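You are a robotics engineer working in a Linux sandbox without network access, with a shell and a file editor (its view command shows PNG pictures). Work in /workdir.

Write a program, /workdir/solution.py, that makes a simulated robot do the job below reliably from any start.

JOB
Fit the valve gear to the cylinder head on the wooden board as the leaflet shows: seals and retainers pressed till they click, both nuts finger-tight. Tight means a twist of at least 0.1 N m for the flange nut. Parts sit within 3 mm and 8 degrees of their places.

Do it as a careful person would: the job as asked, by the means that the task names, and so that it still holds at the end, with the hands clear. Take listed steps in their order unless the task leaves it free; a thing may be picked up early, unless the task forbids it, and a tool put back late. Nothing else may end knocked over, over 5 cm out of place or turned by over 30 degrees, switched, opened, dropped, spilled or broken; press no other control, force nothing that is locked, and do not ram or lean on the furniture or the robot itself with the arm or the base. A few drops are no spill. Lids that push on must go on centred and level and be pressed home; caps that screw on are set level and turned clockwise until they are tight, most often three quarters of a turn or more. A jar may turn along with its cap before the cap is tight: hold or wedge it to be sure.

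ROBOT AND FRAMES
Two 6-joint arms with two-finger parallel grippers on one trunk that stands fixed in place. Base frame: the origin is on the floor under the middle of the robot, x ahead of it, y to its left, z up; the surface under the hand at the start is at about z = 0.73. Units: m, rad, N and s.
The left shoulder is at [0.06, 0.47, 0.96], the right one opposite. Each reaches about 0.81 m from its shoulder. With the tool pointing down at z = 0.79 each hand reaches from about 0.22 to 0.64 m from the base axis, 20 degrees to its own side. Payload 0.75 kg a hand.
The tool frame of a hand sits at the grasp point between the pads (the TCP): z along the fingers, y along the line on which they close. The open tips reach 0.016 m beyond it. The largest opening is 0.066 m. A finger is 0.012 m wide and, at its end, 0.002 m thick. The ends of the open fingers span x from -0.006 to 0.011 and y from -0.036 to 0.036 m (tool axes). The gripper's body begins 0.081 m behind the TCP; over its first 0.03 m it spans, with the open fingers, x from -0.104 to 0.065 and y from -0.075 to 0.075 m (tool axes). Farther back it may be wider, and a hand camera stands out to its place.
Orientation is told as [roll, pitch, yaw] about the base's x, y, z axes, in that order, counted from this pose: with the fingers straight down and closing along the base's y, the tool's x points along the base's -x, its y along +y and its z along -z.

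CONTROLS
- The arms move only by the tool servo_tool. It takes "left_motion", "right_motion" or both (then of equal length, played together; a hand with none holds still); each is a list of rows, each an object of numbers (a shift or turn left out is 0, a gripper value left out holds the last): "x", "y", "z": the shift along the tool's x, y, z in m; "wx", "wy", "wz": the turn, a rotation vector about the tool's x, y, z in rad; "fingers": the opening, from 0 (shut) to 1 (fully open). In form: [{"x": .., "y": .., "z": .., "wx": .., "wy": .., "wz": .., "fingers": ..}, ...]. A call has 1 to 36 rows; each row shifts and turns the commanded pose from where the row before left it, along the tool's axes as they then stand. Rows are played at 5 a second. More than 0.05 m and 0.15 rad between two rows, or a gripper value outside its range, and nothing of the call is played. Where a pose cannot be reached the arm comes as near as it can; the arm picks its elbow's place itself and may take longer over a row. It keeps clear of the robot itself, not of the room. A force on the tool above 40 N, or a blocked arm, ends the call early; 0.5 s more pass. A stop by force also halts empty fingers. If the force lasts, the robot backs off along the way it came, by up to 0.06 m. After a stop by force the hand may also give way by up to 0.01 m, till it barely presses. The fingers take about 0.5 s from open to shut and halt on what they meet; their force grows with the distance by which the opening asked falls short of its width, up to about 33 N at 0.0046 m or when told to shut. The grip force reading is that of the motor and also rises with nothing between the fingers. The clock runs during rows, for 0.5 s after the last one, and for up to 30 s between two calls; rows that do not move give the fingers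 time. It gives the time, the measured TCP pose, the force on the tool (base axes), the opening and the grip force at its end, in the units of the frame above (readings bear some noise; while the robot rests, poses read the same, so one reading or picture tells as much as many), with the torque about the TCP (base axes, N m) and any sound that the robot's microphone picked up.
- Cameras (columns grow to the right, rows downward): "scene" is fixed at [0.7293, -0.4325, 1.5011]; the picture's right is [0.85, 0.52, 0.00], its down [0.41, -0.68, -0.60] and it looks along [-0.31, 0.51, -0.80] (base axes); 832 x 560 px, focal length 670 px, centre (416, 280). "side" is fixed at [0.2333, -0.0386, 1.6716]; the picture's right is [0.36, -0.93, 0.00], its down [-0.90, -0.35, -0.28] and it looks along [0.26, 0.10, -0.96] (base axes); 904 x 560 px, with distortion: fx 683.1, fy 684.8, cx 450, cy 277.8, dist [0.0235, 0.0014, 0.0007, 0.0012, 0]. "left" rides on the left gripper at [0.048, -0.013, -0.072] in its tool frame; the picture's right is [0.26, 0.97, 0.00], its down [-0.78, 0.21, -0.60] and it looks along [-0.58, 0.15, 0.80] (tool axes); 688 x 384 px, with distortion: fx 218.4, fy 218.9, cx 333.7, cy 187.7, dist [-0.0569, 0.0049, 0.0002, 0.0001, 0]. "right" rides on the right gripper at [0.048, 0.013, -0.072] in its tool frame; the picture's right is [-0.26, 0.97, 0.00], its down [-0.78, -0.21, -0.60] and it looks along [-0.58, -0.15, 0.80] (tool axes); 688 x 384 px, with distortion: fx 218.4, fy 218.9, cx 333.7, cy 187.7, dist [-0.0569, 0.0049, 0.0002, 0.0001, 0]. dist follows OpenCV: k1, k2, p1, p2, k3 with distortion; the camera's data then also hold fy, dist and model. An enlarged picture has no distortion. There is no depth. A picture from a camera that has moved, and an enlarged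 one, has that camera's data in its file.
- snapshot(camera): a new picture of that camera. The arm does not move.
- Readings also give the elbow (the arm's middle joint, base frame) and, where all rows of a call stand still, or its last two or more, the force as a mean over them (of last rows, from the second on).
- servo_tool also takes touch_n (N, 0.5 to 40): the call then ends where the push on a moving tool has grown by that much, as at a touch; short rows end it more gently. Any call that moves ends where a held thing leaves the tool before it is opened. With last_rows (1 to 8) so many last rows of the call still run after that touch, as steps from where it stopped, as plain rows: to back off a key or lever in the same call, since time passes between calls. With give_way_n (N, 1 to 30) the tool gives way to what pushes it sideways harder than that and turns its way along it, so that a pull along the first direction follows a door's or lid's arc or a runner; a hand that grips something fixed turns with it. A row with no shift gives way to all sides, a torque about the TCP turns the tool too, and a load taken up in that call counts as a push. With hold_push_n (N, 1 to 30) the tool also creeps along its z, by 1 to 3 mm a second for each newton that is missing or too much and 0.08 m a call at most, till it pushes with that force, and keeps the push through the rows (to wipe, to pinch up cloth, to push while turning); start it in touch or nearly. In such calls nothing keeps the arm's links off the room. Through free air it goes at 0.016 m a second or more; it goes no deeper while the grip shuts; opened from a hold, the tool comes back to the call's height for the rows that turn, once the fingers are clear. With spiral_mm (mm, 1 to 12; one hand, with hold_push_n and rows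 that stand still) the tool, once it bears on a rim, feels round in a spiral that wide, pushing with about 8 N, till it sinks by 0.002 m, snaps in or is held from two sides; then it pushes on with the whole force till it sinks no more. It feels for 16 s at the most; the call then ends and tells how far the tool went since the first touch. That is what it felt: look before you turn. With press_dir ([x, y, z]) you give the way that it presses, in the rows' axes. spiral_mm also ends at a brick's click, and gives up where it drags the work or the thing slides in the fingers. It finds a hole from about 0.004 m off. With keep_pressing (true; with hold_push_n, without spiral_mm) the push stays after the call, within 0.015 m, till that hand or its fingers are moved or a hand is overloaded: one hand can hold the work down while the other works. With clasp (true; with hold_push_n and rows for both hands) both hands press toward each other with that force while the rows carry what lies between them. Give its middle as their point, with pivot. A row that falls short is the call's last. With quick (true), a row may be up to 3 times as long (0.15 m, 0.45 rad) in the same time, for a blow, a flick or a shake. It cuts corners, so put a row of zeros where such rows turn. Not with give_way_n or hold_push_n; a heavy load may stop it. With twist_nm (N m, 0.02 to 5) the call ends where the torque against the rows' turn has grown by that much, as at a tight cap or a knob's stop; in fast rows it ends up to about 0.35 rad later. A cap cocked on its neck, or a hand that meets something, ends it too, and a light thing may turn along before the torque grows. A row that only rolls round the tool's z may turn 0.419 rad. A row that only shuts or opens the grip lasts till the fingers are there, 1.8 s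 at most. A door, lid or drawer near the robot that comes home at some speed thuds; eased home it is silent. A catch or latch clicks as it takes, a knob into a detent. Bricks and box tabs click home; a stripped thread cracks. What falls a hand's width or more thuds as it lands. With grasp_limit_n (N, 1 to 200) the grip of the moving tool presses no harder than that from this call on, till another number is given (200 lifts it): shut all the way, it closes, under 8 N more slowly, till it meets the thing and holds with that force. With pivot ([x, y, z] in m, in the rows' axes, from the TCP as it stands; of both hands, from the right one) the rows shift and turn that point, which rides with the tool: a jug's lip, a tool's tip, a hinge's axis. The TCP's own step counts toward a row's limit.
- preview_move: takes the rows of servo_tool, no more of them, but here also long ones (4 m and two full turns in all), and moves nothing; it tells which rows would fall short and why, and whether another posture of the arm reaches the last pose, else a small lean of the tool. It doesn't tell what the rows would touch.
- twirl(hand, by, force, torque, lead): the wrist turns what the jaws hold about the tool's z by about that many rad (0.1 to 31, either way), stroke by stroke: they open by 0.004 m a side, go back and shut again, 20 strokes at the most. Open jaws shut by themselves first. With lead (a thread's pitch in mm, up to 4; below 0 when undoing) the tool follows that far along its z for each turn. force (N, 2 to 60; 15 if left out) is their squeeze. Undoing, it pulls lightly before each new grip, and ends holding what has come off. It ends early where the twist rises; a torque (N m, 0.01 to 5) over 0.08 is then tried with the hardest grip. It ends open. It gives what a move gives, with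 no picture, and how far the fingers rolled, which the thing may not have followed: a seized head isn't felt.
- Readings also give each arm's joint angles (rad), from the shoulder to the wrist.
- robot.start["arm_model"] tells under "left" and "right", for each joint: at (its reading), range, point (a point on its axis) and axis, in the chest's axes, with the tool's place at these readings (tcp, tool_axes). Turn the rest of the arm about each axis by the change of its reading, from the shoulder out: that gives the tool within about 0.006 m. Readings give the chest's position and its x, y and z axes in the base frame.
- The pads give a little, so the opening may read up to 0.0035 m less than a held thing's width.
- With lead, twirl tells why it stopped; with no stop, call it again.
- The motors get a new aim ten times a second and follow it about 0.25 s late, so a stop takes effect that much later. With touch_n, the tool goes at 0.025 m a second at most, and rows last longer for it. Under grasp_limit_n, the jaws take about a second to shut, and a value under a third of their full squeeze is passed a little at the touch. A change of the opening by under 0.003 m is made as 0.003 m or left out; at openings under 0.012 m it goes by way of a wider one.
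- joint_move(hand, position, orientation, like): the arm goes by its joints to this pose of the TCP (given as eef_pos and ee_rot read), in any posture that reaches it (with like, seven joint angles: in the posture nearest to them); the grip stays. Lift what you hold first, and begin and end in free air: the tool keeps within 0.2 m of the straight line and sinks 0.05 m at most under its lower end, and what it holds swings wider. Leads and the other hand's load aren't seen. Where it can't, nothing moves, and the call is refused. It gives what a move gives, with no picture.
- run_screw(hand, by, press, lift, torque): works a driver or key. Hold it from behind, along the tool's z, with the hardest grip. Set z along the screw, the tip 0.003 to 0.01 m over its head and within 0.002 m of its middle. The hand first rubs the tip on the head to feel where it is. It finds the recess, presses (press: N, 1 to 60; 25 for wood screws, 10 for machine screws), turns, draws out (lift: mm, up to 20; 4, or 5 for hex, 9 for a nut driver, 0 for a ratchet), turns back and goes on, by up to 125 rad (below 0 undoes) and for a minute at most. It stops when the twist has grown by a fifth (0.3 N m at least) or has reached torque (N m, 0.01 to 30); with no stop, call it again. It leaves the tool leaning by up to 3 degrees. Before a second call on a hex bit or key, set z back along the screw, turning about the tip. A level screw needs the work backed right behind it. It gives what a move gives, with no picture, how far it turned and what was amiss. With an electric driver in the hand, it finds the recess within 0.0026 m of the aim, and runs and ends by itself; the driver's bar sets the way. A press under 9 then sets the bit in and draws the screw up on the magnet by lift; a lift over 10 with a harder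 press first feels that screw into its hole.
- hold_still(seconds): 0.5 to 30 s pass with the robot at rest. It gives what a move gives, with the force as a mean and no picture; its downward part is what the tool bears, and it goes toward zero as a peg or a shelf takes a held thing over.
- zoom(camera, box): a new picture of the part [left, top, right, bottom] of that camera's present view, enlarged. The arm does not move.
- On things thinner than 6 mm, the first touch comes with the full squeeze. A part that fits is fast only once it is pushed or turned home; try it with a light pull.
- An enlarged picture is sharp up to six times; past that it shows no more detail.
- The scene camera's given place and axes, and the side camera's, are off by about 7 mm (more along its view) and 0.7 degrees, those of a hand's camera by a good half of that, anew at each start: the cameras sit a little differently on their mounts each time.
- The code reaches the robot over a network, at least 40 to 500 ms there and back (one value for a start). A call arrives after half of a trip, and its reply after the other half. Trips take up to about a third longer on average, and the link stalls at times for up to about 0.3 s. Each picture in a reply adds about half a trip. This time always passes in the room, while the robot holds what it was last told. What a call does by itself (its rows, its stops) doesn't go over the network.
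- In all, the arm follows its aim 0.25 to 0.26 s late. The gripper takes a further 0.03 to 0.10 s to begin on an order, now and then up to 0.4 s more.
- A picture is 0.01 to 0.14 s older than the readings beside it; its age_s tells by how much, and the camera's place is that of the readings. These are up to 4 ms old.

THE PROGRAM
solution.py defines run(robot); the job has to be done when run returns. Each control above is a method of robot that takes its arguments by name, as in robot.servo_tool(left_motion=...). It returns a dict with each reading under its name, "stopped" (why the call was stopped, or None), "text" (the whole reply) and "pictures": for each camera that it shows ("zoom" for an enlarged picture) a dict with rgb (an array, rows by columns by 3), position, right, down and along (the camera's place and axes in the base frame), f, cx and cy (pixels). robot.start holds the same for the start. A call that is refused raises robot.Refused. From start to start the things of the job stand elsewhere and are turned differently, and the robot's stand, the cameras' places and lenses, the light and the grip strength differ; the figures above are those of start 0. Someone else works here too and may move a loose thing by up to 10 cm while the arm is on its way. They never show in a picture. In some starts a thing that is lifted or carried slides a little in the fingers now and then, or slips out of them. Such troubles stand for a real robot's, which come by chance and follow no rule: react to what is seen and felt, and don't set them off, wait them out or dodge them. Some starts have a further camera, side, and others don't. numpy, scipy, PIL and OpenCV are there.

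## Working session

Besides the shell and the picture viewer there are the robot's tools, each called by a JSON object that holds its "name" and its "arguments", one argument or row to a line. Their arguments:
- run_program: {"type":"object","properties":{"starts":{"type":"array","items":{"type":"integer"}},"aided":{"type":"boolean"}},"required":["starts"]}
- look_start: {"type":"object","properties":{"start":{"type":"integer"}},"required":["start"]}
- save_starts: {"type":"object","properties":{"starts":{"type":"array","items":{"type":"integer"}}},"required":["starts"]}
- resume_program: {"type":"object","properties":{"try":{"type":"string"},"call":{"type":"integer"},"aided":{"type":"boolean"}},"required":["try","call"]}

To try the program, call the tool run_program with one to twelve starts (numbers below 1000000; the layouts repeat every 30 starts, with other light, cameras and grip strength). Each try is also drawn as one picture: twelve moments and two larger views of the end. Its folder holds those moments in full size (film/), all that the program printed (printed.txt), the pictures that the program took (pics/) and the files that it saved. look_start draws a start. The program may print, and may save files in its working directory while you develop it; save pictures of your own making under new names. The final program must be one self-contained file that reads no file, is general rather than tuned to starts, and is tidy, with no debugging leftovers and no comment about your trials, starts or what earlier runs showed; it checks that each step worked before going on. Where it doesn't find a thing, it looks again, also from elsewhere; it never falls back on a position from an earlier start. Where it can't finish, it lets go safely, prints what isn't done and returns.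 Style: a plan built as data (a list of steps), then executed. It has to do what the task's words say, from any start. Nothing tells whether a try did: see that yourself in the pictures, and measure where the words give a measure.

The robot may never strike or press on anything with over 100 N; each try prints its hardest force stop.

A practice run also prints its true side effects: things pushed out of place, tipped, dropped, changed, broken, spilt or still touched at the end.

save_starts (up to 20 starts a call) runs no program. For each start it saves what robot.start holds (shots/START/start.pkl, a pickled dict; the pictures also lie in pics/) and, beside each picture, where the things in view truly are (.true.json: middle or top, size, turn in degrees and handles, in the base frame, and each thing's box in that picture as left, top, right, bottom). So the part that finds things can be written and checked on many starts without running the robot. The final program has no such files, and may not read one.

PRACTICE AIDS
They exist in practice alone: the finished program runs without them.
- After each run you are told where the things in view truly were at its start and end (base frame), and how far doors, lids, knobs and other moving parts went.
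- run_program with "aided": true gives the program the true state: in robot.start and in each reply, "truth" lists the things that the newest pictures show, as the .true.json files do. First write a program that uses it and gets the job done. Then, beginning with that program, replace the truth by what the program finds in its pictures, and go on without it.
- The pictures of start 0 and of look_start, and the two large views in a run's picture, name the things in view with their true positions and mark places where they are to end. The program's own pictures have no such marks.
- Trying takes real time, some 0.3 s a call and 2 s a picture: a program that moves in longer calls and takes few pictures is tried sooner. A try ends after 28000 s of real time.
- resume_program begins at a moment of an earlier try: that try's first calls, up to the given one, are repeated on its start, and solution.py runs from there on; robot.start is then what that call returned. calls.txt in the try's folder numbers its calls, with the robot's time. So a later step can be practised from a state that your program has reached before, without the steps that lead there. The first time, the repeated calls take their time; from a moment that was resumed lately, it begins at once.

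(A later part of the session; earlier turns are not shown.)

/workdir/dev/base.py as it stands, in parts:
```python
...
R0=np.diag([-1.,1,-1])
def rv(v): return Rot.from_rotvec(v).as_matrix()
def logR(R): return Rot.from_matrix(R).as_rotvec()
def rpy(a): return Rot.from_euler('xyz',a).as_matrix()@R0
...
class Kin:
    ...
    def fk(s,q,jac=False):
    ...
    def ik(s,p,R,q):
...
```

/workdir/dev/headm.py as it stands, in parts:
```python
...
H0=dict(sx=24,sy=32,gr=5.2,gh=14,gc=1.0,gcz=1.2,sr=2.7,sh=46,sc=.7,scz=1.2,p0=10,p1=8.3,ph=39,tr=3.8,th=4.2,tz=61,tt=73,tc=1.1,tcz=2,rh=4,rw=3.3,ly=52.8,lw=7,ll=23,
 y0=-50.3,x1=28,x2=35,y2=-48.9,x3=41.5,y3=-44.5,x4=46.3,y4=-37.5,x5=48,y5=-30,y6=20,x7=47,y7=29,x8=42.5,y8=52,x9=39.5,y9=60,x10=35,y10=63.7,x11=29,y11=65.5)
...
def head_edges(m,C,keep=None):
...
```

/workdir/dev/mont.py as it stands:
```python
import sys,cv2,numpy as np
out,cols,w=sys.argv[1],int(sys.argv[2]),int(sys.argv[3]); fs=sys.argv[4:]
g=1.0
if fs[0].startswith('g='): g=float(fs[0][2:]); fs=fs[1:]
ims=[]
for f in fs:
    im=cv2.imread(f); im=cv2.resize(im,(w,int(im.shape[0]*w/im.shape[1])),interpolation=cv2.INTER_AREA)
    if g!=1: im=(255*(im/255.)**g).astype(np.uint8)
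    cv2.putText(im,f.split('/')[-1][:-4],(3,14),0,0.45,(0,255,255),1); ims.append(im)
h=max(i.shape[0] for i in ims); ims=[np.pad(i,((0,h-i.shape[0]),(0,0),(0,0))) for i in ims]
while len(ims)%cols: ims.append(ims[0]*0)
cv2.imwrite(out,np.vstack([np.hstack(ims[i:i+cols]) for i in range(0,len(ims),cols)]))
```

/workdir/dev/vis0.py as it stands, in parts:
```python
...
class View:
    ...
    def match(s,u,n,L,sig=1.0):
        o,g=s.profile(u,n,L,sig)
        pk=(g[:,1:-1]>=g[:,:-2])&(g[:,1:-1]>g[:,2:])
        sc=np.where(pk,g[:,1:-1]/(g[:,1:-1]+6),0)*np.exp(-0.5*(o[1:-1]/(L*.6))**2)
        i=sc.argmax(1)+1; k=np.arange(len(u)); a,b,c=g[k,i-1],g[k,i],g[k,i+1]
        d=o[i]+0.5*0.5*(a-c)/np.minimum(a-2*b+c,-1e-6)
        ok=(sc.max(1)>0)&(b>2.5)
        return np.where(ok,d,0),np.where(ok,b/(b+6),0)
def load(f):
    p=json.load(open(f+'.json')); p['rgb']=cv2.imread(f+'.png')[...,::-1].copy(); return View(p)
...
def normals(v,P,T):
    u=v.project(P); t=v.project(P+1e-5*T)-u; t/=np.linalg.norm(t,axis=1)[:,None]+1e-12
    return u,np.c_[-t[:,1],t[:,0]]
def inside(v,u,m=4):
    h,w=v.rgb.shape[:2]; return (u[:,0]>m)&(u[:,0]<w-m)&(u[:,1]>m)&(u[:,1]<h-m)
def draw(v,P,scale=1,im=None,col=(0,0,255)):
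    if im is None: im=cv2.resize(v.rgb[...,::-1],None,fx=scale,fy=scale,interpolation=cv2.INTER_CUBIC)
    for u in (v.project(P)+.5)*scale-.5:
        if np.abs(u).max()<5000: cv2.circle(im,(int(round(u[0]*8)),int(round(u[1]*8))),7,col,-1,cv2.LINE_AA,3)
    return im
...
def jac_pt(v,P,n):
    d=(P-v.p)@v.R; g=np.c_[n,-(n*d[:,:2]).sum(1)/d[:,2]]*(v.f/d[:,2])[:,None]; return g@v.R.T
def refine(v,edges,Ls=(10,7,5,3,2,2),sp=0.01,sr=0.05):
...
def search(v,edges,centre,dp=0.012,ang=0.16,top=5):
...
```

{"name": "run_program", "arguments": {
  "starts": [1,12,24]
}}

```text
start 1: the program ran to its end; ended at 198 s after 142 calls; force stops 0; side effects: none; picture: runs/007_start1/film.png
truly, at the start (base frame, m): spring seat middle [0.479, 0.127, 0.752], turned -90.0 degrees; inner valve spring middle [0.536, 0.127, 0.759], turned -90.0 degrees; outer valve spring middle [0.536, 0.18, 0.759], turned -90.0 degrees; spring seat middle [0.479, -0.097, 0.752], turned -90.0 degrees; inner valve spring middle [0.536, -0.097, 0.759], turned -90.0 degrees; outer valve spring middle [0.536, -0.15, 0.759], turned -90.0 degrees; rocker carrier middle [0.595, -0.168, 0.751], turned -90.0 degrees; stem seal middle [0.479, 0.175, 0.748], turned -90.0 degrees; spring retainer middle [0.597, 0.123, 0.748], turned -90.0 degrees; flange nut middle [0.479, 0.22, 0.748], turned -90.0 degrees; stem seal middle [0.479, -0.145, 0.748], turned -90.0 degrees; spring retainer middle [0.597, -0.093, 0.748], turned -90.0 degrees; flange nut middle [0.479, -0.19, 0.748], turned -90.0 degrees; float bowl middle [0.482, -0.27, 0.752], turned -90.0 degrees; lapped cylinder head middle [0.541, 0.016, 0.806], turned -90.0 degrees; parts board middle [0.539, 0.015, 0.742], turned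 -90.0 degrees
truly, at the end (base frame, m): spring seat middle [0.479, 0.127, 0.752], turned -90.0 degrees; inner valve spring middle [0.536, 0.127, 0.759], turned -90.0 degrees; outer valve spring middle [0.536, 0.18, 0.759], turned -90.0 degrees; spring seat middle [0.479, -0.097, 0.752], turned -90.0 degrees; inner valve spring middle [0.536, -0.097, 0.759], turned -90.0 degrees; outer valve spring middle [0.536, -0.15, 0.759], turned -90.0 degrees; rocker carrier middle [0.595, -0.168, 0.751], turned -90.0 degrees; stem seal middle [0.479, 0.175, 0.748], turned -90.0 degrees; spring retainer middle [0.597, 0.123, 0.748], turned -90.0 degrees; flange nut middle [0.479, 0.22, 0.748], turned -90.0 degrees; stem seal middle [0.479, -0.145, 0.748], turned -90.0 degrees; spring retainer middle [0.597, -0.093, 0.748], turned -90.0 degrees; flange nut middle [0.479, -0.19, 0.748], turned -90.0 degrees; jet baffle middle [0.467, -0.34, 0.735], turned -90.0 degrees; float bowl middle [0.482, -0.27, 0.752], turned -90.0 degrees; bowl nut middle [0.527, -0.335, 0.737], turned -90.0 degrees

start 12: the program ran to its end; ended at 177 s after 142 calls; force stops 0; side effects: none; picture: runs/007_start12/film.png
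truly, at the start (base frame, m): spring seat middle [0.479, 0.127, 0.752], turned -90.0 degrees; inner valve spring middle [0.536, 0.127, 0.759], turned -90.0 degrees; outer valve spring middle [0.536, 0.18, 0.759], turned -90.0 degrees; spring seat middle [0.479, -0.097, 0.752], turned -90.0 degrees; inner valve spring middle [0.536, -0.097, 0.759], turned -90.0 degrees; outer valve spring middle [0.536, -0.15, 0.759], turned -90.0 degrees; rocker carrier middle [0.595, -0.168, 0.751], turned -90.0 degrees; stem seal middle [0.479, 0.175, 0.748], turned -90.0 degrees; spring retainer middle [0.597, 0.123, 0.748], turned -90.0 degrees; flange nut middle [0.479, 0.22, 0.748], turned -90.0 degrees; stem seal middle [0.479, -0.145, 0.748], turned -90.0 degrees; spring retainer middle [0.597, -0.093, 0.748], turned -90.0 degrees; flange nut middle [0.479, -0.19, 0.748], turned -90.0 degrees; lapped cylinder head middle [0.54, 0.016, 0.806], turned -90.0 degrees; parts board middle [0.539, 0.015, 0.742], turned -90.0 degrees; float bowl middle [0.482, -0.27, 0.752], turned -90.0 degrees
truly, at the end (base frame, m): spring seat middle [0.479, 0.127, 0.752], turned -90.0 degrees; inner valve spring middle [0.536, 0.127, 0.759], turned -90.0 degrees; outer valve spring middle [0.536, 0.18, 0.759], turned -90.0 degrees; spring seat middle [0.479, -0.097, 0.752], turned -90.0 degrees; inner valve spring middle [0.536, -0.097, 0.759], turned -90.0 degrees; outer valve spring middle [0.536, -0.15, 0.759], turned -90.0 degrees; rocker carrier middle [0.595, -0.168, 0.751], turned -90.0 degrees; stem seal middle [0.479, 0.175, 0.748], turned -90.0 degrees; spring retainer middle [0.597, 0.123, 0.748], turned -90.0 degrees; flange nut middle [0.479, 0.22, 0.748], turned -90.0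 degrees; stem seal middle [0.479, -0.145, 0.748], turned -90.0 degrees; spring retainer middle [0.597, -0.093, 0.748], turned -90.0 degrees; flange nut middle [0.479, -0.19, 0.748], turned -90.0 degrees; jet baffle middle [0.467, -0.34, 0.735], turned -90.0 degrees; float bowl middle [0.482, -0.27, 0.752], turned -90.0 degrees; bowl nut middle [0.527, -0.335, 0.737], turned -90.0 degrees

start 24: the program ran to its end; ended at 179 s after 142 calls; force stops 0; side effects: none; picture: runs/007_start24/film.png
truly, at the start (base frame, m): spring seat middle [0.479, 0.127, 0.752], turned -90.0 degrees; inner valve spring middle [0.536, 0.127, 0.759], turned -90.0 degrees; outer valve spring middle [0.536, 0.18, 0.759], turned -90.0 degrees; spring seat middle [0.479, -0.097, 0.752], turned -90.0 degrees; inner valve spring middle [0.536, -0.097, 0.759], turned -90.0 degrees; outer valve spring middle [0.536, -0.15, 0.759], turned -90.0 degrees; rocker carrier middle [0.595, -0.168, 0.751], turned -90.0 degrees; stem seal middle [0.479, 0.175, 0.748], turned -90.0 degrees; spring retainer middle [0.597, 0.123, 0.748], turned -90.0 degrees; flange nut middle [0.479, 0.22, 0.748], turned -90.0 degrees; stem seal middle [0.479, -0.145, 0.748], turned -90.0 degrees; spring retainer middle [0.597, -0.093, 0.748], turned -90.0 degrees; flange nut middle [0.479, -0.19, 0.748], turned -90.0 degrees; float bowl middle [0.482, -0.27, 0.752], turned -90.0 degrees; lapped cylinder head middle [0.54, 0.016, 0.806], turned -90.0 degrees; jet baffle middle [0.467, -0.34, 0.735], turned -90.0 degrees
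truly, at the end (base frame, m): spring seat middle [0.479, 0.127, 0.752], turned -90.0 degrees; inner valve spring middle [0.536, 0.127, 0.759], turned -90.0 degrees; outer valve spring middle [0.536, 0.18, 0.759], turned -90.0 degrees; spring seat middle [0.479, -0.097, 0.752], turned -90.0 degrees; inner valve spring middle [0.536, -0.097, 0.759], turned -90.0 degrees; outer valve spring middle [0.536, -0.15, 0.759], turned -90.0 degrees; rocker carrier middle [0.595, -0.168, 0.751], turned -90.0 degrees; stem seal middle [0.479, 0.175, 0.748], turned -90.0 degrees; spring retainer middle [0.597, 0.123, 0.748], turned -90.0 degrees; flange nut middle [0.479, 0.22, 0.748], turned -90.0 degrees; stem seal middle [0.479, -0.145, 0.748], turned -90.0 degrees; spring retainer middle [0.597, -0.093, 0.748], turned -90.0 degrees; flange nut middle [0.479, -0.19, 0.748], turned -90.0 degrees; jet baffle middle [0.467, -0.34, 0.735], turned -90.0 degrees; float bowl middle [0.482, -0.27, 0.752], turned -90.0 degrees; bowl nut middle [0.527, -0.335, 0.737], turned -90.0 degrees
```

```bash
cd /workdir; ls runs; ls -la runs/*start24; df -h . | tail -1
```

```text
003_start0
004_start1
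005_start0
006_start0
007_start1
007_start12
007_start24
total 55240
drwxr-xr-x 4 agent agent     4096 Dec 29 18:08 .
drwxr-xr-x 9 agent agent     4096 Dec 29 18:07 ..
-rw-r--r-- 1 agent agent     2718 Jan  1  1970 calls.txt
drwxr-xr-x 2 agent agent     4096 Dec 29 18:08 film
-rw-r--r-- 1 agent agent  1416671 Jan  1  1970 film.png
-rw-r--r-- 1 agent agent 55118454 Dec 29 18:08 log.pkl
drwxr-xr-x 2 agent agent     4096 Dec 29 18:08 pics
-rw-r--r-- 1 agent agent        0 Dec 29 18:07 printed.txt
-rw-r--r-- 1 agent agent     5282 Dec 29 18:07 solution.py
/dev/vda        252G  1.9G   80G   3% /
```

```bash
cd /workdir; cat > dev/t3.py <<'E'
from headm import *
import os,time; os.chdir('/workdir')
O=np.array([.541,.016,.797])
m=dict(H0,tt=71,tz=58.5,ly=52,y11=64.5,y10=62.7,y9=59)
V=[]
for s in (1,12,24):
    st,LOG=pickle.load(open(f'runs/007_start{s}/log.pkl','rb'))
    for i,l in enumerate(LOG):
        if l['tag'] not in('head',): continue
        v=View(l['r']['pictures']['zoom']); v.p=v.p-O; v.p0=v.p.copy(); v.far=l['cam'] in('scene','side')
        q=search(v,lambda C:head_edges(m,C)[:2],np.array([0,0,.02]),ang=.03 if v.far else .16,top=3)
        v.name=(s,i,l['cam']); v._g={}
        if q[0][0]>.3: V.append(v)
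        else: print('bad',v.name,q)
keys=[k for k in m if k!='sy']
for it,L in enumerate((8,6,4,3,2.5,2,2,2)):
    A=np.eye(len(keys))*1.; b=np.zeros(len(keys)); per=[]
    for v in V:
        sc=refine(v,lambda C:head_edges(m,C)[:2],(3,2)); v.sc=sc
        P,T,keep=head_edges(m,v.p); u,n=normals(v,P,T); ok=inside(v,u); d,w=v.match(u,n,L); w=w*ok/(1+(d/(L*.35))**2)**2*(3 if v.far else 1)
        g=jac_pt(v,P,n); Jc=-np.c_[g,np.cross(P-v.p,g)]
        Jm=np.array([((head_edges(dict(m,**{k:m[k]+.01}),v.p,keep)[0]-P)*g).sum(1)/.01 for k in keys]).T
        Hc=np.linalg.inv(Jc.T@(w[:,None]*Jc)+np.diag([1/.004**2]*3+[1/.05**2]*3)*.1); X=Jm.T@(w[:,None]*Jc)
        A+=Jm.T@(w[:,None]*Jm)-X@Hc@X.T; b+=Jm.T@(w*d)-X@Hc@(Jc.T@(w*d)); v._g={}
    x=np.linalg.solve(A,b)*1.3
    for k,e in zip(keys,x): m[k]+=e
    print(L,np.mean([v.sc for v in V],0))
m={k:round(float(v),2) for k,v in m.items()}; print(m); pickle.dump(m,open('dev/head.pkl','wb'))
for j,v in enumerate([V[0],V[1],V[2],V[5]]): cv2.imwrite(f'v/o{j}.png',draw(v,head_edges(m,v.p)[0],1.5))
E
time python3 dev/t3.py; python3 dev/mont.py v/a.png 2 900 v/o{0,1,2,3}.png
```

```text
bad (1, 9, 'right') ((np.float64(0.19281471525888425), np.float64(0.2922597731646546)), np.float32(0.22927469), [np.float64(0.16), np.float64(0.19), np.float64(0.15)])
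bad (1, 10, 'right') ((np.float64(0.2510209942838765), np.float64(0.28448685285666375)), np.float32(0.2659525), [np.float64(0.25), np.float64(0.21), np.float64(0.14)])
bad (1, 36, 'left') ((np.float64(0.1933384779685273), np.float64(0.36674857785719683)), np.float32(0.2478709), [np.float64(0.19), np.float64(0.17), np.float64(0.16)])
bad (12, 9, 'right') ((np.float64(0.21567416081112775), np.float64(0.2823418057966808)), np.float32(0.25864363), [np.float64(0.22), np.float64(0.16), np.float64(0.15)])
bad (12, 10, 'right') ((np.float64(0.27351596575310083), np.float64(0.29431153595399423)), np.float32(0.28801546), [np.float64(0.27), np.float64(0.27), np.float64(0.27)])
bad (12, 36, 'left') ((np.float64(0.19004255980314), np.float64(0.33947009153022395)), np.float32(0.21409146), [np.float64(0.17), np.float64(0.16), np.float64(0.19)])
bad (12, 37, 'left') ((np.float64(0.28234134168331215), np.float64(0.33627356530108166)), np.float32(0.31166875), [np.float64(0.28), np.float64(0.28), np.float64(0.28)])
bad (24, 9, 'right') ((np.float64(0.25779273388315255), np.float64(0.3150751929930024)), np.float32(0.27877718), [np.float64(0.26), np.float64(0.26), np.float64(0.21)])
bad (24, 10, 'right') ((np.float64(0.29369794676120925), np.float64(0.31312351675637573)), np.float32(0.31223658), [np.float64(0.29), np.float64(0.29), np.float64(0.25)])
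bad (24, 36, 'left') ((np.float64(0.2087731600230069), np.float64(0.3760631807386927)), np.float32(0.20081298), [np.float64(0.17), np.float64(0.21), np.float64(0.21)])
8 [0.4391 0.3284]
6 [0.5602 0.279 ]
4 [0.6064 0.2416]
3 [0.6125 0.2282]
2.5 [0.6134 0.2226]
2 [0.6138 0.2196]
2 [0.614  0.2171]
2 [0.6148 0.2159]
{'sx': 23.99, 'sy': 32.0, 'gr': 4.89, 'gh': 16.01, 'gc': 0.7, 'gcz': 1.2, 'sr': 2.65, 'sh': 45.97, 'sc': 0.78, 'scz': 1.2, 'p0': 9.41, 'p1': 7.96, 'ph': 39.99, 'tr': 3.61, 'th': 3.91, 'tz': 58.46, 'tt': 72.0, 'tc': 0.98, 'tcz': 2.0, 'rh': 4.57, 'rw': 3.56, 'ly': 53.83, 'lw': 6.83, 'll': 23.38, 'y0': -50.16, 'x1': 32.48, 'x2': 37.28, 'y2': -48.47, 'x3': 43.16, 'y3': -44.11, 'x4': 46.64, 'y4': -37.57, 'x5': 47.9, 'y5': -30.58, 'y6': 21.89, 'x7': 46.77, 'y7': 34.37, 'x8': 42.34, 'y8': 55.12, 'x9': 39.21, 'y9': 60.97, 'x10': 34.75, 'y10': 64.75, 'x11': 29.73, 'y11': 66.31}
real	1m22.328s
user	1m54.658s
sys	0m2.069s
```

View /workdir/v/a.png

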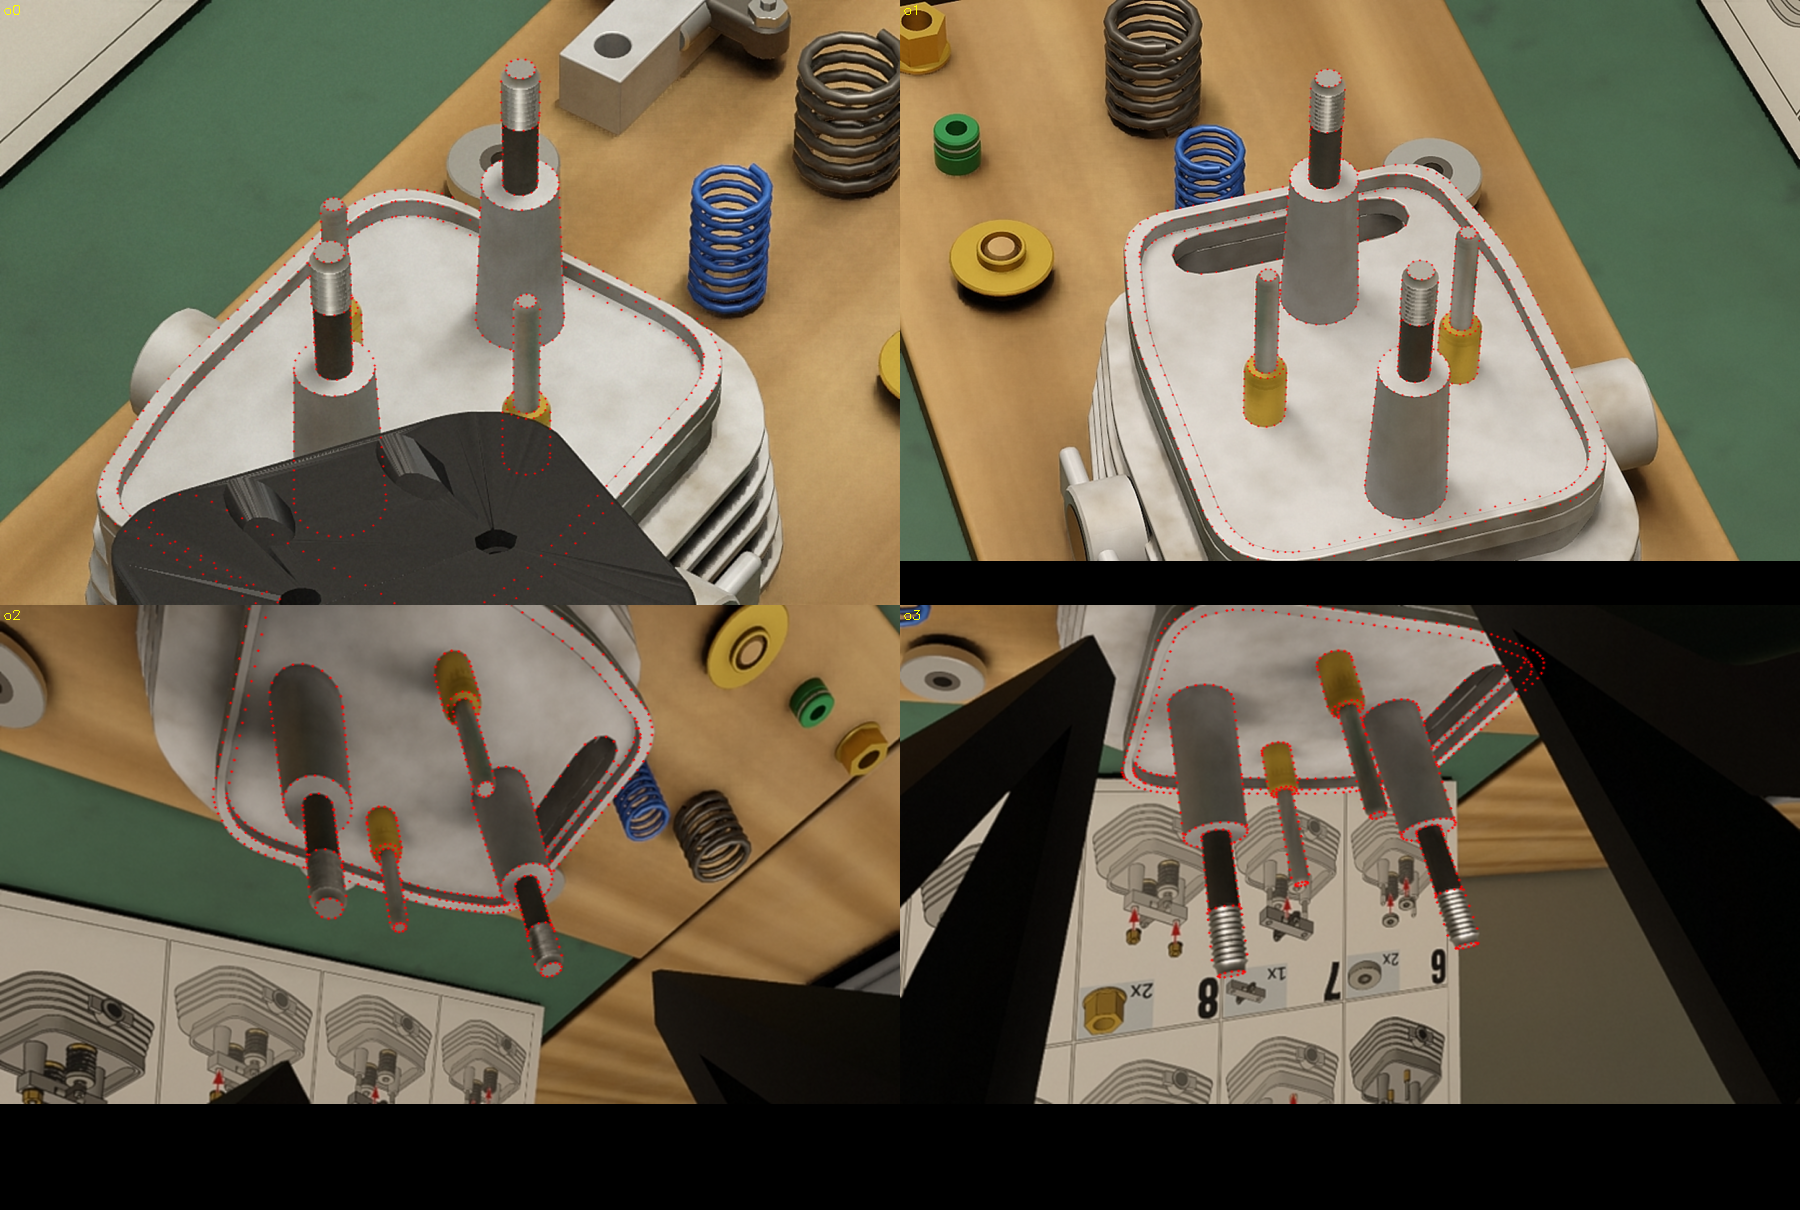

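```bash
cd /workdir; cat > dev/t4.py <<'E'
from headm import *
import os,time; os.chdir('/workdir')
O=np.array([.540,.015,.798]); m=pickle.load(open('dev/head.pkl','rb')); out={}
for s in (1,12,24):
    st,LOG=pickle.load(open(f'runs/007_start{s}/log.pkl','rb')); D=[]
    for i,l in enumerate(LOG):
        if l['tag'] not in('head','step') or l['cam'] in('scene','side'): continue
        v=View(l['r']['pictures']['zoom']); v.p=v.p-O; v.p0=v.p.copy()
        q=search(v,lambda C:head_edges(m,C)[:2],np.array([0,0,.02]),top=3); q=refine(v,lambda C:head_edges(m,C)[:2],(2,2))
        r={k:x for k,x in l['r'].items() if k!='pictures'}
        D.append(dict(h=l['cam'],tag=l['tag'],r=r,cmd=l['cmd'],p=v.p+O,R=v.R,p0=v.p0+O,R0=v.R0,q=q))
    out[s]=({k:x for k,x in st.items() if k!='pictures'},D)
pickle.dump(out,open('dev/cal.pkl','wb'))
E
python3 dev/t4.py; cat > dev/t5.py <<'E'
from base import *
out=pickle.load(open('/workdir/dev/cal.pkl','rb'))
np.set_printoptions(precision=1)
for s,(st,D) in out.items():
    if s==24: continue
    for d in D:
        h=d['h']; k=Kin(st,h); r=d['r']; p=np.array(r[h+'_eef_pos']); R=rpy(r[h+'_ee_rot']); q=np.array(r[h+'_joint angles'])[Kin.J]
        dR=d['R']@d['R0'].T; pt=d['p']+dR@(p-d['p0'])
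        qr=k.ik(p,R,q)[0]; qt=k.ik(pt,dR@R,q)[0]; qc=k.ik(*d['cmd'],q)[0]
        print(s,h[0],d['tag'],'%.2f'%d['q'][0],(pt-p)*1e3,np.degrees(logR(dR)),'dq',(qt-qr)*1e3,'cmd',(qr-qc)*1e3)
E
python3 dev/t5.py
```

```text
Traceback (most recent call last):
  File "/workdir/dev/t5.py", line 7, in <module>
    h=d['h']; k=Kin(st,h); r=d['r']; p=np.array(r[h+'_eef_pos']); R=rpy(r[h+'_ee_rot']); q=np.array(r[h+'_joint angles'])[Kin.J]
                                                ~^^^^^^^^^^^^^^
KeyError: 'right_eef_pos'
```

```bash
cd /workdir; cat > dev/t5.py <<'E'
from base import *
out=pickle.load(open('/workdir/dev/cal.pkl','rb'))
print(out[1][1][0]['r'])
M={}
for h in('left','right'):
    a=[];b=[]
    for i in range(30):
        st=pickle.load(open(f'/workdir/shots/{i}/start.pkl','rb')); c=st['pictures'][h]; k=Kin(st,h)
        R=k.R; a.append(R.T@(c['position']-k.p)); b.append(R.T@np.c_[c['right'],c['down'],c['along']])
    print(h,np.mean(a,0),np.std(a,0),np.mean(b,0),np.std(b,0).max(),c['f'],c['cx'],c['cy']); u,_,v=np.linalg.svd(np.mean(b,0)); M[h]=(np.mean(a,0),u@v)
pickle.dump(M,open('/workdir/dev/mount.pkl','wb'))
np.set_printoptions(precision=1)
for s,(st,D) in out.items():
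    for d in D:
        h=d['h']; k=Kin(st,h); R=d['R0']@M[h][1].T; p=d['p0']-R@M[h][0]; q=np.array([.7,.7,1,0,.7,0])
        dR=d['R']@d['R0'].T; pt=d['p']+dR@(p-d['p0'])
        qr=k.ik(p,R,q)[0]; qt=k.ik(pt,dR@R,qr)[0]; qc=k.ik(*d['cmd'],qr)[0]; d['qr']=qr; d['qc']=qc
        if s==1 or (s==12 and h=='left'): print(s,h[0],d['tag'],'%.2f'%d['q'][0],(pt-p)*1e3,np.degrees(logR(dR)),'dq',(qt-qr)*1e3,'cmd',(qr-qc)*1e3)
pickle.dump(out,open('/workdir/dev/cal2.pkl','wb'))
E
python3 dev/t5.py
```

```text
{'stopped': None, 'text': '1.96 times; it has an f, cx and cy of its own', '1.96 times; it has an f, cx and cy of its own': ''}
left [ 0.0482 -0.0125 -0.0723] [0.0011 0.0008 0.0012] [[ 0.2564 -0.7755 -0.577 ]
 [ 0.9666  0.2055  0.1533]
 [-0.0003 -0.597   0.8023]] 0.0009257758077032588 218.4 333.7 187.7
right [ 0.0484  0.0126 -0.0713] [0.0007 0.0006 0.0003] [[-0.2557 -0.7756 -0.5771]
 [ 0.9668 -0.2054 -0.1522]
 [-0.0005 -0.5968  0.8024]] 0.0009573872124115589 218.4 333.7 187.7
1 r head 0.65 [-2.8  0.1  7.4] [ 3.3  0.1 -0.8] dq [ -6.5 -43.9  70.2  41.5 -65.8   0.8] cmd [ -2.8 -10.7  11.8   2.7   1.3  -1. ]
1 r head 0.62 [-6.2  1.6  3.5] [3.1 1.  0.3] dq [ -3.  -38.9  61.   31.4 -56.9  18.6] cmd [-3.1 -4.1  1.1  6.   0.7 -3.7]
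1 r head 0.64 [ 2.2 -4.   8.7] [ 2.7 -0.4 -2.1] dq [-10.  -36.5  58.3  54.5 -56.7 -20.7] cmd [ -0.7  -6.2   8.8  11.5   0.1 -11.6]
1 r head 0.32 [-2.4 -1.4  8.4] [ 3.3 -0.  -0.7] dq [  -7.9  -80.6  146.6   47.4 -105.2  -10.8] cmd [-5.6  0.4 -5.8  7.7  6.6 -8.3]
1 r head 0.25 [-2.2  0.8  9.3] [ 3.3 -0.1 -2.6] dq [   0.4 -136.9  255.5   15.5 -163.5   43.1] cmd [ -19.3  107.   -77.3   66.9 -144.3 -116. ]
1 r head 0.61 [-3.4  1.7  6.8] [ 3.2  0.2 -1.2] dq [ -4.8 -38.2  57.6  41.1 -58.8   4.3] cmd [ -28.1   48.   149.2   35.7 -282.7 -109.7]
1 r head 0.71 [-3.4  2.9  5.6] [ 3.4  0.2 -0.9] dq [ -7.2 -42.6  64.2  44.9 -60.2   0.6] cmd [ -19.7  -57.3  326.    13.1 -357.3 -112.2]
1 r head 0.58 [ 2.5 -4.5  8.1] [ 2.4 -0.5 -2.5] dq [ -8.6 -32.   50.3  55.5 -53.9 -18.6] cmd [ -29.8   97.1   -3.1  238.4 -155.5 -333.2]
1 r head 0.59 [-7.4  1.5  3. ] [ 3.   1.4 -0.2] dq [ -0.4 -29.6  45.5  23.9 -47.9  26.5] cmd [ -29.    35.3  114.8 -142.5 -277.6  109.4]
1 r step 0.58 [-1.3 -1.5  8.3] [ 3.2 -0.  -1.1] dq [ -6.8 -39.1  63.8  45.  -64.4  -4.8] cmd [ -24.6   -1.4  161.7  106.6 -275.8 -170.7]
1 r step 0.57 [-1.4 -1.7  8.3] [ 3.2 -0.  -1.1] dq [ -6.7 -40.   65.6  44.7 -64.8  -4.5] cmd [ -19.4    1.6  156.3  105.4 -273.5 -167.8]
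1 r step 0.56 [-1.3 -1.9  8.4] [ 3.2 -0.  -1.1] dq [ -7.1 -40.3  65.9  45.5 -65.   -5.8] cmd [ -19.2    3.1  153.7  106.5 -272.4 -168.7]
1 r step 0.56 [-1.4 -2.   8.2] [ 3.2 -0.  -1.2] dq [ -7.2 -40.8  67.3  45.7 -65.8  -5.9] cmd [ -19.5    4.6  150.3  107.8 -270.3 -170.6]
1 r step 0.55 [-1.3 -2.   8.4] [ 3.2 -0.1 -1.2] dq [ -7.2 -41.1  67.5  45.8 -65.9  -6.2] cmd [ -20.2    7.9  144.4  109.9 -266.7 -172.5]
1 r step 0.55 [-1.3 -1.9  8.5] [ 3.2 -0.1 -1.2] dq [ -7.1 -41.   67.1  45.8 -65.7  -6.1] cmd [ -26.3    7.3  145.5  111.9 -267.8 -176.3]
1 r step 0.55 [-1.5 -2.   8.3] [ 3.2 -0.1 -1.2] dq [ -7.  -41.3  68.4  45.6 -66.6  -5.7] cmd [ -26.7    7.7  144.4  111.3 -267.1 -176. ]
1 r step 0.51 [-1.5 -1.9  8.4] [ 3.2 -0.1 -1.1] dq [ -7.1 -43.9  73.5  45.5 -69.3  -6. ] cmd [ -22.2   -7.4  168.4  106.6 -275.9 -167.4]
1 r step 0.58 [-1.3 -1.6  8.5] [ 3.2 -0.1 -1.2] dq [ -6.8 -41.4  68.2  44.8 -66.1  -5. ] cmd [ -22.6   26.3  139.9  107.3 -264.5 -169.1]
1 r step 0.61 [-1.1 -1.6  8.4] [ 3.2 -0.1 -1.3] dq [ -6.6 -38.8  63.   44.8 -64.   -4.2] cmd [ -23.8   59.8  121.   113.  -257.6 -178.8]
1 l head 0.61 [ 2.1 -2.  -2.4] [ 2.7 -2.  -2.3] dq [ 11.5  18.7 -28.  -47.8  16.3 -21.4] cmd [ -1.1 -11.4  13.8   9.   -1.3  -0. ]
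1 l head 0.55 [ 2.1 -3.4  1.3] [ 2.7 -2.2 -2.1] dq [ 10.7  13.6 -18.1 -47.3   9.1 -23.8] cmd [ -0.6 -10.5   7.   18.8   1.1  -7.9]
1 l head 0.59 [-0.7 -3.3 -5.7] [ 2.5 -1.8 -2.8] dq [ 12.4  20.2 -30.9 -53.   18.8 -13.5] cmd [  4.6 -12.2  18.5  15.2  -5.1  -9.2]
1 l head 0.28 [ 1.3 -2.2 -3.4] [ 2.7 -2.  -2. ] dq [ 11.7  22.9 -37.5 -49.   21.7 -18.7] cmd [ -0.1 -13.7  20.8   7.4  -6.4   1.8]
1 l head 0.40 [ 1.7  0.6 -2.9] [ 2.6 -1.9 -0.9] dq [  12.2   78.6 -149.1  -48.9   77.6  -19.6] cmd [  -2.6 -201.8  272.    11.4 -206.3   -6.1]
1 l head 0.65 [ 3.6 -0.2 -1.2] [ 2.5 -1.8 -2.5] dq [ 10.9  16.6 -24.5 -48.6  15.9 -22.3] cmd [ -2.3  24.   17.7  10.3 -19.   -6.4]
1 l head 0.67 [ 4.3  1.1 -1.2] [ 2.4 -1.7 -1.9] dq [ 11.6  19.4 -30.4 -50.3  18.5 -21.4] cmd [  1.3 -26.1  43.4  10.2 -28.8   1.2]
1 l head 0.66 [ 0.5 -2.4 -3.9] [ 2.6 -1.6 -3. ] dq [ 12.3  17.5 -26.7 -53.2  18.1 -14.8] cmd [  3.4  18.3   7.7  22.6  -6.1 -18.4]
1 l head 0.62 [ 2.8 -4.1  1.9] [ 2.5 -2.2 -2.5] dq [ 10.8  14.1 -20.1 -47.1  11.9 -24.6] cmd [  0.4 -15.4  24.6  -1.5 -17.2   5.2]
1 l step 0.55 [ 1.9 -2.2 -2.1] [ 2.7 -2.  -2.2] dq [ 11.3  18.4 -28.4 -46.6  16.8 -22.8] cmd [  3.1 -18.1  31.8  10.5 -20.9  -6.9]
1 l step 0.55 [ 1.9 -2.  -2.2] [ 2.7 -2.  -2.2] dq [ 11.2  18.2 -27.9 -47.4  16.8 -22.1] cmd [ -1.4 -17.1  29.5  15.1 -20.3 -11.5]
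1 l step 0.57 [ 1.7 -2.  -2.4] [ 2.7 -2.  -2.2] dq [ 11.5  17.5 -25.9 -47.6  15.4 -22. ] cmd [ -1.9 -15.7  26.4  15.3 -18.5 -11.5]
1 l step 0.56 [ 1.9 -2.2 -2.5] [ 2.7 -2.  -2.2] dq [ 11.4  18.7 -27.6 -47.4  15.8 -22.3] cmd [ -2.2 -16.6  28.   15.5 -19.4 -12. ]
1 l step 0.56 [ 1.6 -2.  -2.2] [ 2.7 -2.  -2.2] dq [ 11.6  17.2 -26.2 -47.8  16.4 -21.5] cmd [ -2.  -14.6  25.3  15.  -19.3 -12.1]
1 l step 0.55 [ 1.8 -2.2 -2.5] [ 2.7 -2.  -2.2] dq [ 11.5  18.8 -27.8 -47.7  16.4 -21.7] cmd [  3.4 -15.4  25.8  10.  -19.   -6. ]
1 l step 0.56 [ 1.9 -2.  -2.5] [ 2.7 -2.  -2.2] dq [ 11.3  18.5 -27.4 -47.6  16.  -22. ] cmd [  2.9 -14.8  25.3  11.2 -18.8  -6.9]
1 l step 0.52 [ 1.8 -2.  -2.3] [ 2.7 -2.  -2.1] dq [ 11.6  18.4 -27.9 -48.   16.2 -21.6] cmd [ -0.8 -19.6  37.2  13.4 -24.1 -11.2]
1 l step 0.56 [ 1.8 -2.1 -2.6] [ 2.7 -2.  -2.2] dq [ 11.7  18.8 -28.  -47.9  16.3 -21.5] cmd [ -0.9   7.4  16.8  13.6 -14.  -11.4]
1 l step 0.60 [ 1.7 -2.1 -2.2] [ 2.7 -2.  -2.3] dq [ 11.9  17.1 -25.7 -48.9  15.7 -20.1] cmd [ -0.9  26.4  19.   13.8 -16.4 -12.1]
12 l head 0.62 [ 8.7  1.8 -6.6] [-0.8  0.7 -0.4] dq [-20.7  27.7 -27.4  39.3   1.2 -41.1] cmd [ -2.2 -10.5   9.6   6.4  -2.4  -1.9]
12 l head 0.54 [10.   7.  -8.4] [0.1 1.3 0.1] dq [-27.6  19.5 -16.5  41.9  -4.6 -45.5] cmd [ -3.1 -10.4   2.1  12.4  -2.7 -13.9]
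12 l head 0.56 [ 9.9 -1.6 -2.6] [-1.3 -0.1  0. ] dq [-13.2  31.5 -38.4  32.7   3.3 -28. ] cmd [ 4.4 -9.8  9.   3.4 -1.3  3. ]
12 l head 0.28 [ 9.   0.8 -5.2] [-0.9  0.4 -0.5] dq [-18.   36.5 -48.7  35.6  12.5 -34.1] cmd [-1.6 -8.3  7.2  2.8  1.7 -2.5]
12 l head 0.37 [ 7.3  1.5 -6.6] [-0.8  0.7 -1.4] dq [ -20.3  103.8 -183.4   37.2   81.   -35. ] cmd [ -3.1 -29.3  64.5  13.2 -51.5 -14.8]
12 l head 0.65 [ 5.7  3.5 -8.2] [-0.9  1.3 -0.5] dq [-23.   17.2  -4.7  37.6  -9.9 -43.2] cmd [ -3.7  28.9  19.9   6.1 -32.8 -16.6]
12 l head 0.69 [ 3.3  3.  -8.2] [-1.4  1.4 -1.2] dq [-20.8   4.2  20.4  34.  -22.8 -42.8] cmd [  1.6 -17.4  37.9   3.1 -34.3 -12.6]
12 l head 0.63 [ 9.3 -0.  -4.9] [-1.   0.2  0. ] dq [-16.7  29.5 -31.1  34.7   2.3 -34.5] cmd [ -0.6  30.4  -9.1  26.4  -1.7 -31.4]
12 l head 0.65 [ 9.1  7.8 -9. ] [0.2 1.5 0.3] dq [-29.1  16.5  -8.5  39.7  -9.1 -44.5] cmd [ -3.8 -13.3  28.6  -4.8 -33.2   5.4]
12 l step 0.56 [ 9.2  2.  -6.3] [-0.7  0.7 -0.4] dq [-21.   29.1 -31.4  39.8   3.6 -41.2] cmd [  1.5  -9.6  24.4  14.3 -25.1 -20.1]
12 l step 0.55 [ 9.1  2.  -6.3] [-0.7  0.7 -0.4] dq [-20.6  29.  -31.4  38.7   4.2 -40.7] cmd [ -3.7  -7.9  22.   18.1 -24.6 -26.1]
12 l step 0.55 [ 9.   2.1 -6.2] [-0.7  0.7 -0.4] dq [-20.8  28.3 -30.4  39.    3.7 -40.6] cmd [ -4.6  -6.5  19.1  18.6 -21.7 -27.3]
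12 l step 0.56 [ 9.2  2.  -6.5] [-0.7  0.7 -0.4] dq [-20.9  29.2 -31.3  38.8   3.6 -40.7] cmd [ -3.8  -7.1  19.2  18.3 -21.8 -25.9]
12 l step 0.56 [ 9.1  2.  -6.3] [-0.7  0.7 -0.4] dq [-20.8  28.7 -31.   39.1   3.6 -40.7] cmd [ -5.7  -6.3  18.4  19.5 -21.9 -28.5]
12 l step 0.56 [ 9.   2.  -6.4] [-0.7  0.7 -0.4] dq [-20.5  28.3 -29.6  38.6   2.7 -40.2] cmd [ -0.4  -5.2  15.8  16.4 -20.8 -21.9]
12 l step 0.56 [ 9.1  1.9 -6.4] [-0.7  0.7 -0.4] dq [-20.6  29.1 -31.3  38.9   3.5 -40.7] cmd [  0.2  -5.5  16.6  15.8 -21.3 -21. ]
12 l step 0.50 [ 9.2  2.  -6.3] [-0.7  0.7 -0.4] dq [-21.   30.1 -34.   39.5   5.5 -41.2] cmd [ -3.1 -10.6  27.9  17.4 -27.9 -25. ]
12 l step 0.59 [ 9.   2.2 -6.4] [-0.7  0.7 -0.4] dq [-20.9  28.7 -30.9  39.2   3.5 -40.6] cmd [ -3.1  17.1   8.4  17.8 -16.9 -25.6]
12 l step 0.62 [ 9.   2.1 -6.4] [-0.7  0.7 -0.3] dq [-20.8  27.9 -29.2  38.6   2.5 -40.6] cmd [ -3.2  35.6  11.1  18.  -19.8 -25.8]
```

```bash
cd /workdir; cat > dev/t6.py <<'E'
from base import *
from scipy.optimize import least_squares
out=pickle.load(open('/workdir/dev/cal2.pkl','rb'))
np.set_printoptions(precision=1)
def model(k,d,x):
    q=d['qr']; p,R,J=k.fk(q,True); grav=J[2]
    dq=x[:6]+np.r_[0,x[12]*grav[1]/.5,x[13]*grav[2]/.4,x[14]*grav[3]/.2,x[15]*grav[4]/.2,0]
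    p2,R2=k.fk(q+dq); mp=R.T@(d['p0']-p); mR=R.T@d['R0']
    return p2+R2@(mp+x[6:9]),R2@rv(x[9:12])@mR
for flex in (1e-6,.02):
  for s,(st,D) in out.items():
    D=[d for d in D if d['q'][0]>.45]; D=[d for i,d in enumerate(D) if d['tag']=='head' or i%4==0]; K={h:Kin(st,h) for h in('left','right')}
    sig=np.r_[[.05]*6,[.004]*3,[.007]*3,[flex]*4]
    def res(x,pr=True):
        r=[]
        for d in D:
            p,R=model(K[d['h']],d,x[:16] if d['h']=='left' else x[16:32]); O=np.array([.54,.015,.798])
            H=rv([0,0,x[35]]); pm=O+x[32:35]+H@(d['p']-O); Rm=H@d['R']; e=logR(Rm@R.T)
            r.append(np.r_[(pm-p+np.cross(e,O+[0,0,.03]-pm))/1e-4,e/1e-3])
        return np.r_[np.ravel(r),x[:32]/np.r_[sig,sig],x[32:]/[.003,.003,.0005,.002]] if pr else np.array(r)
    x=least_squares(res,np.zeros(36),x_scale=1e-3).x
    print(s,'rms .1mm/mrad',np.sqrt((res(x,False)**2).mean(0)),'head',x[32:]*1e3); print('  L',x[:16]*1e3); print('  R',x[16:32]*1e3)
E
python3 dev/t6.py; p=runs/007_start1/pics; ls $p | grep png | tr '\n' ' '
```

```text
1 rms .1mm/mrad [0.8 1.4 1.6 0.8 0.8 0.6] head [ 1.3  4.8 -0.3  9.1]
  L [  6.6   8.5  -9.6 -49.2   9.8 -16.7   0.1   0.8   0.3  -1.   -1.1   0.2  -0.   -0.   -0.    0. ]
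  R [ -2.1 -10.5   9.2  39.3 -40.1  -1.9   2.4  -0.6  -1.6  -3.3   2.5   0.2  -0.   -0.    0.    0. ]
12 rms .1mm/mrad [0.6 0.7 1.  0.6 0.7 0.5] head [-0.5 -0.   0.8  2.7]
  L [-15.3  -4.    1.8  38.9   3.  -33.4  -1.    3.2   9.   -4.2   0.8   0.2  -0.   -0.   -0.    0. ]
  R [ -1.3 -10.5  11.    7.4 -11.7   2.1   2.2  -4.8   5.1  -0.9  -1.5   0.8   0.    0.   -0.    0. ]
24 rms .1mm/mrad [1.1 1.  0.9 0.7 0.6 0.5] head [-3.5 -3.   0.2 -8.4]
  L [  7.8  -0.7   1.8   0.5 -12.2  27.7   3.1   1.1  -5.    4.6   7.5  -0.8   0.    0.   -0.    0. ]
  R [-28.7 -14.9  19.4  64.4  19.5 -65.2  -1.2  -0.8   0.4  -0.3  -1.8  -1.2   0.    0.    0.    0. ]
1 rms .1mm/mrad [0.9 1.3 1.5 0.7 0.8 0.6] head [ 1.5  5.  -0.5  9.3]
  L [  6.2  13.1 -15.6 -49.2  10.2 -16.9   0.1   0.8   0.5  -0.9  -0.9   0.2   4.   -7.    0.4   2.5]
  R [ -2.   -4.9   0.1  39.2 -38.6  -1.9   2.4  -0.7  -1.5  -3.6   3.1   0.2   3.5  -8.1   1.3   4.1]
12 rms .1mm/mrad [0.6 0.7 1.  0.6 0.7 0.4] head [-0.6 -0.4  0.7  2.3]
  L [-14.8  -2.6  -0.9  38.9   3.4 -33.3  -1.    3.1   9.   -4.3   1.    0.2   0.7  -2.2   0.4   1.4]
  R [ -1.6  -9.3  13.1   7.4 -11.7   2.1   2.4  -4.8   5.1  -0.8  -2.5   0.8   1.3   1.4  -1.7  -1.4]
24 rms .1mm/mrad [0.9 0.9 0.8 0.5 0.7 0.5] head [-3.9 -3.2  0.3 -8.4]
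  L [  8.4   3.4  -2.4   0.6 -11.4  28.    3.2   1.1  -4.9   4.4   7.3  -0.8   3.9  -4.9  -0.7   1.2]
  R [-28.6 -19.8  30.   64.6  18.6 -65.3  -1.1  -0.7  -0.1  -0.   -2.5  -1.2  -4.3  11.4   0.5  -3.9]
000_left.png 000_right.png 000_scene.png 000_side.png 004_zoom.png 005_zoom.png 006_zoom.png 007_zoom.png 008_zoom.png 009_zoom.png 013_zoom.png 016_zoom.png 018_zoom.png 021_zoom.png 023_zoom.png 025_zoom.png 028_zoom.png 030_zoom.png 033_zoom.png 038_zoom.png 040_zoom.png 042_zoom.png 045_zoom.png 047_zoom.png 049_zoom.png 052_zoom.png 054_zoom.png 056_zoom.png 059_zoom.png 062_zoom.png 068_zoom.png 073_zoom.png 078_zoom.png 083_zoom.png 088_zoom.png 090_zoom.png 093_zoom.png 098_zoom.png 101_zoom.png 103_zoom.png 105_zoom.png 108_zoom.png 110_zoom.png 113_zoom.png 115_zoom.png 117_zoom.png 122_zoom.png 124_zoom.png 127_zoom.png 129_zoom.png 131_zoom.png 133_zoom.png 135_zoom.png 138_zoom.png 140_zoom.png 142_zoom.png 146_zoom.png 150_zoom.png 155_zoom.png 159_zoom.png 164_zoom.png 167_zoom.png 169_zoom.png 
```

```bash
cd /workdir; python3 - <<'E'
import pickle,cv2,numpy as np,sys
sys.path.insert(0,'dev')
from vis0 import *
rows=[]
for s,idx in ((1,4),(1,5),(12,2),(24,1),(24,2)):
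    st,LOG=pickle.load(open(f'runs/007_start{s}/log.pkl','rb'))
    v=View(LOG[idx]['r']['pictures']['zoom']); cv2.imwrite(f'v/p{len(rows)}.png',v.rgb[...,::-1]); rows.append(1)
st,LOG=pickle.load(open(f'runs/007_start1/log.pkl','rb'))
k=0
for l in LOG:
    if l['tag'] in('part','finger') and l['cam']=='right': cv2.imwrite(f'v/q{k}.png',l['r']['pictures']['zoom']['rgb'][...,::-1]); k+=1
E
python3 dev/mont.py v/a.png 2 900 v/p{1,2,3,4}.png; python3 dev/mont.py v/b.png 2 688 v/q{0,1,2,3,4,6}.png
```

```text
(no output)
```

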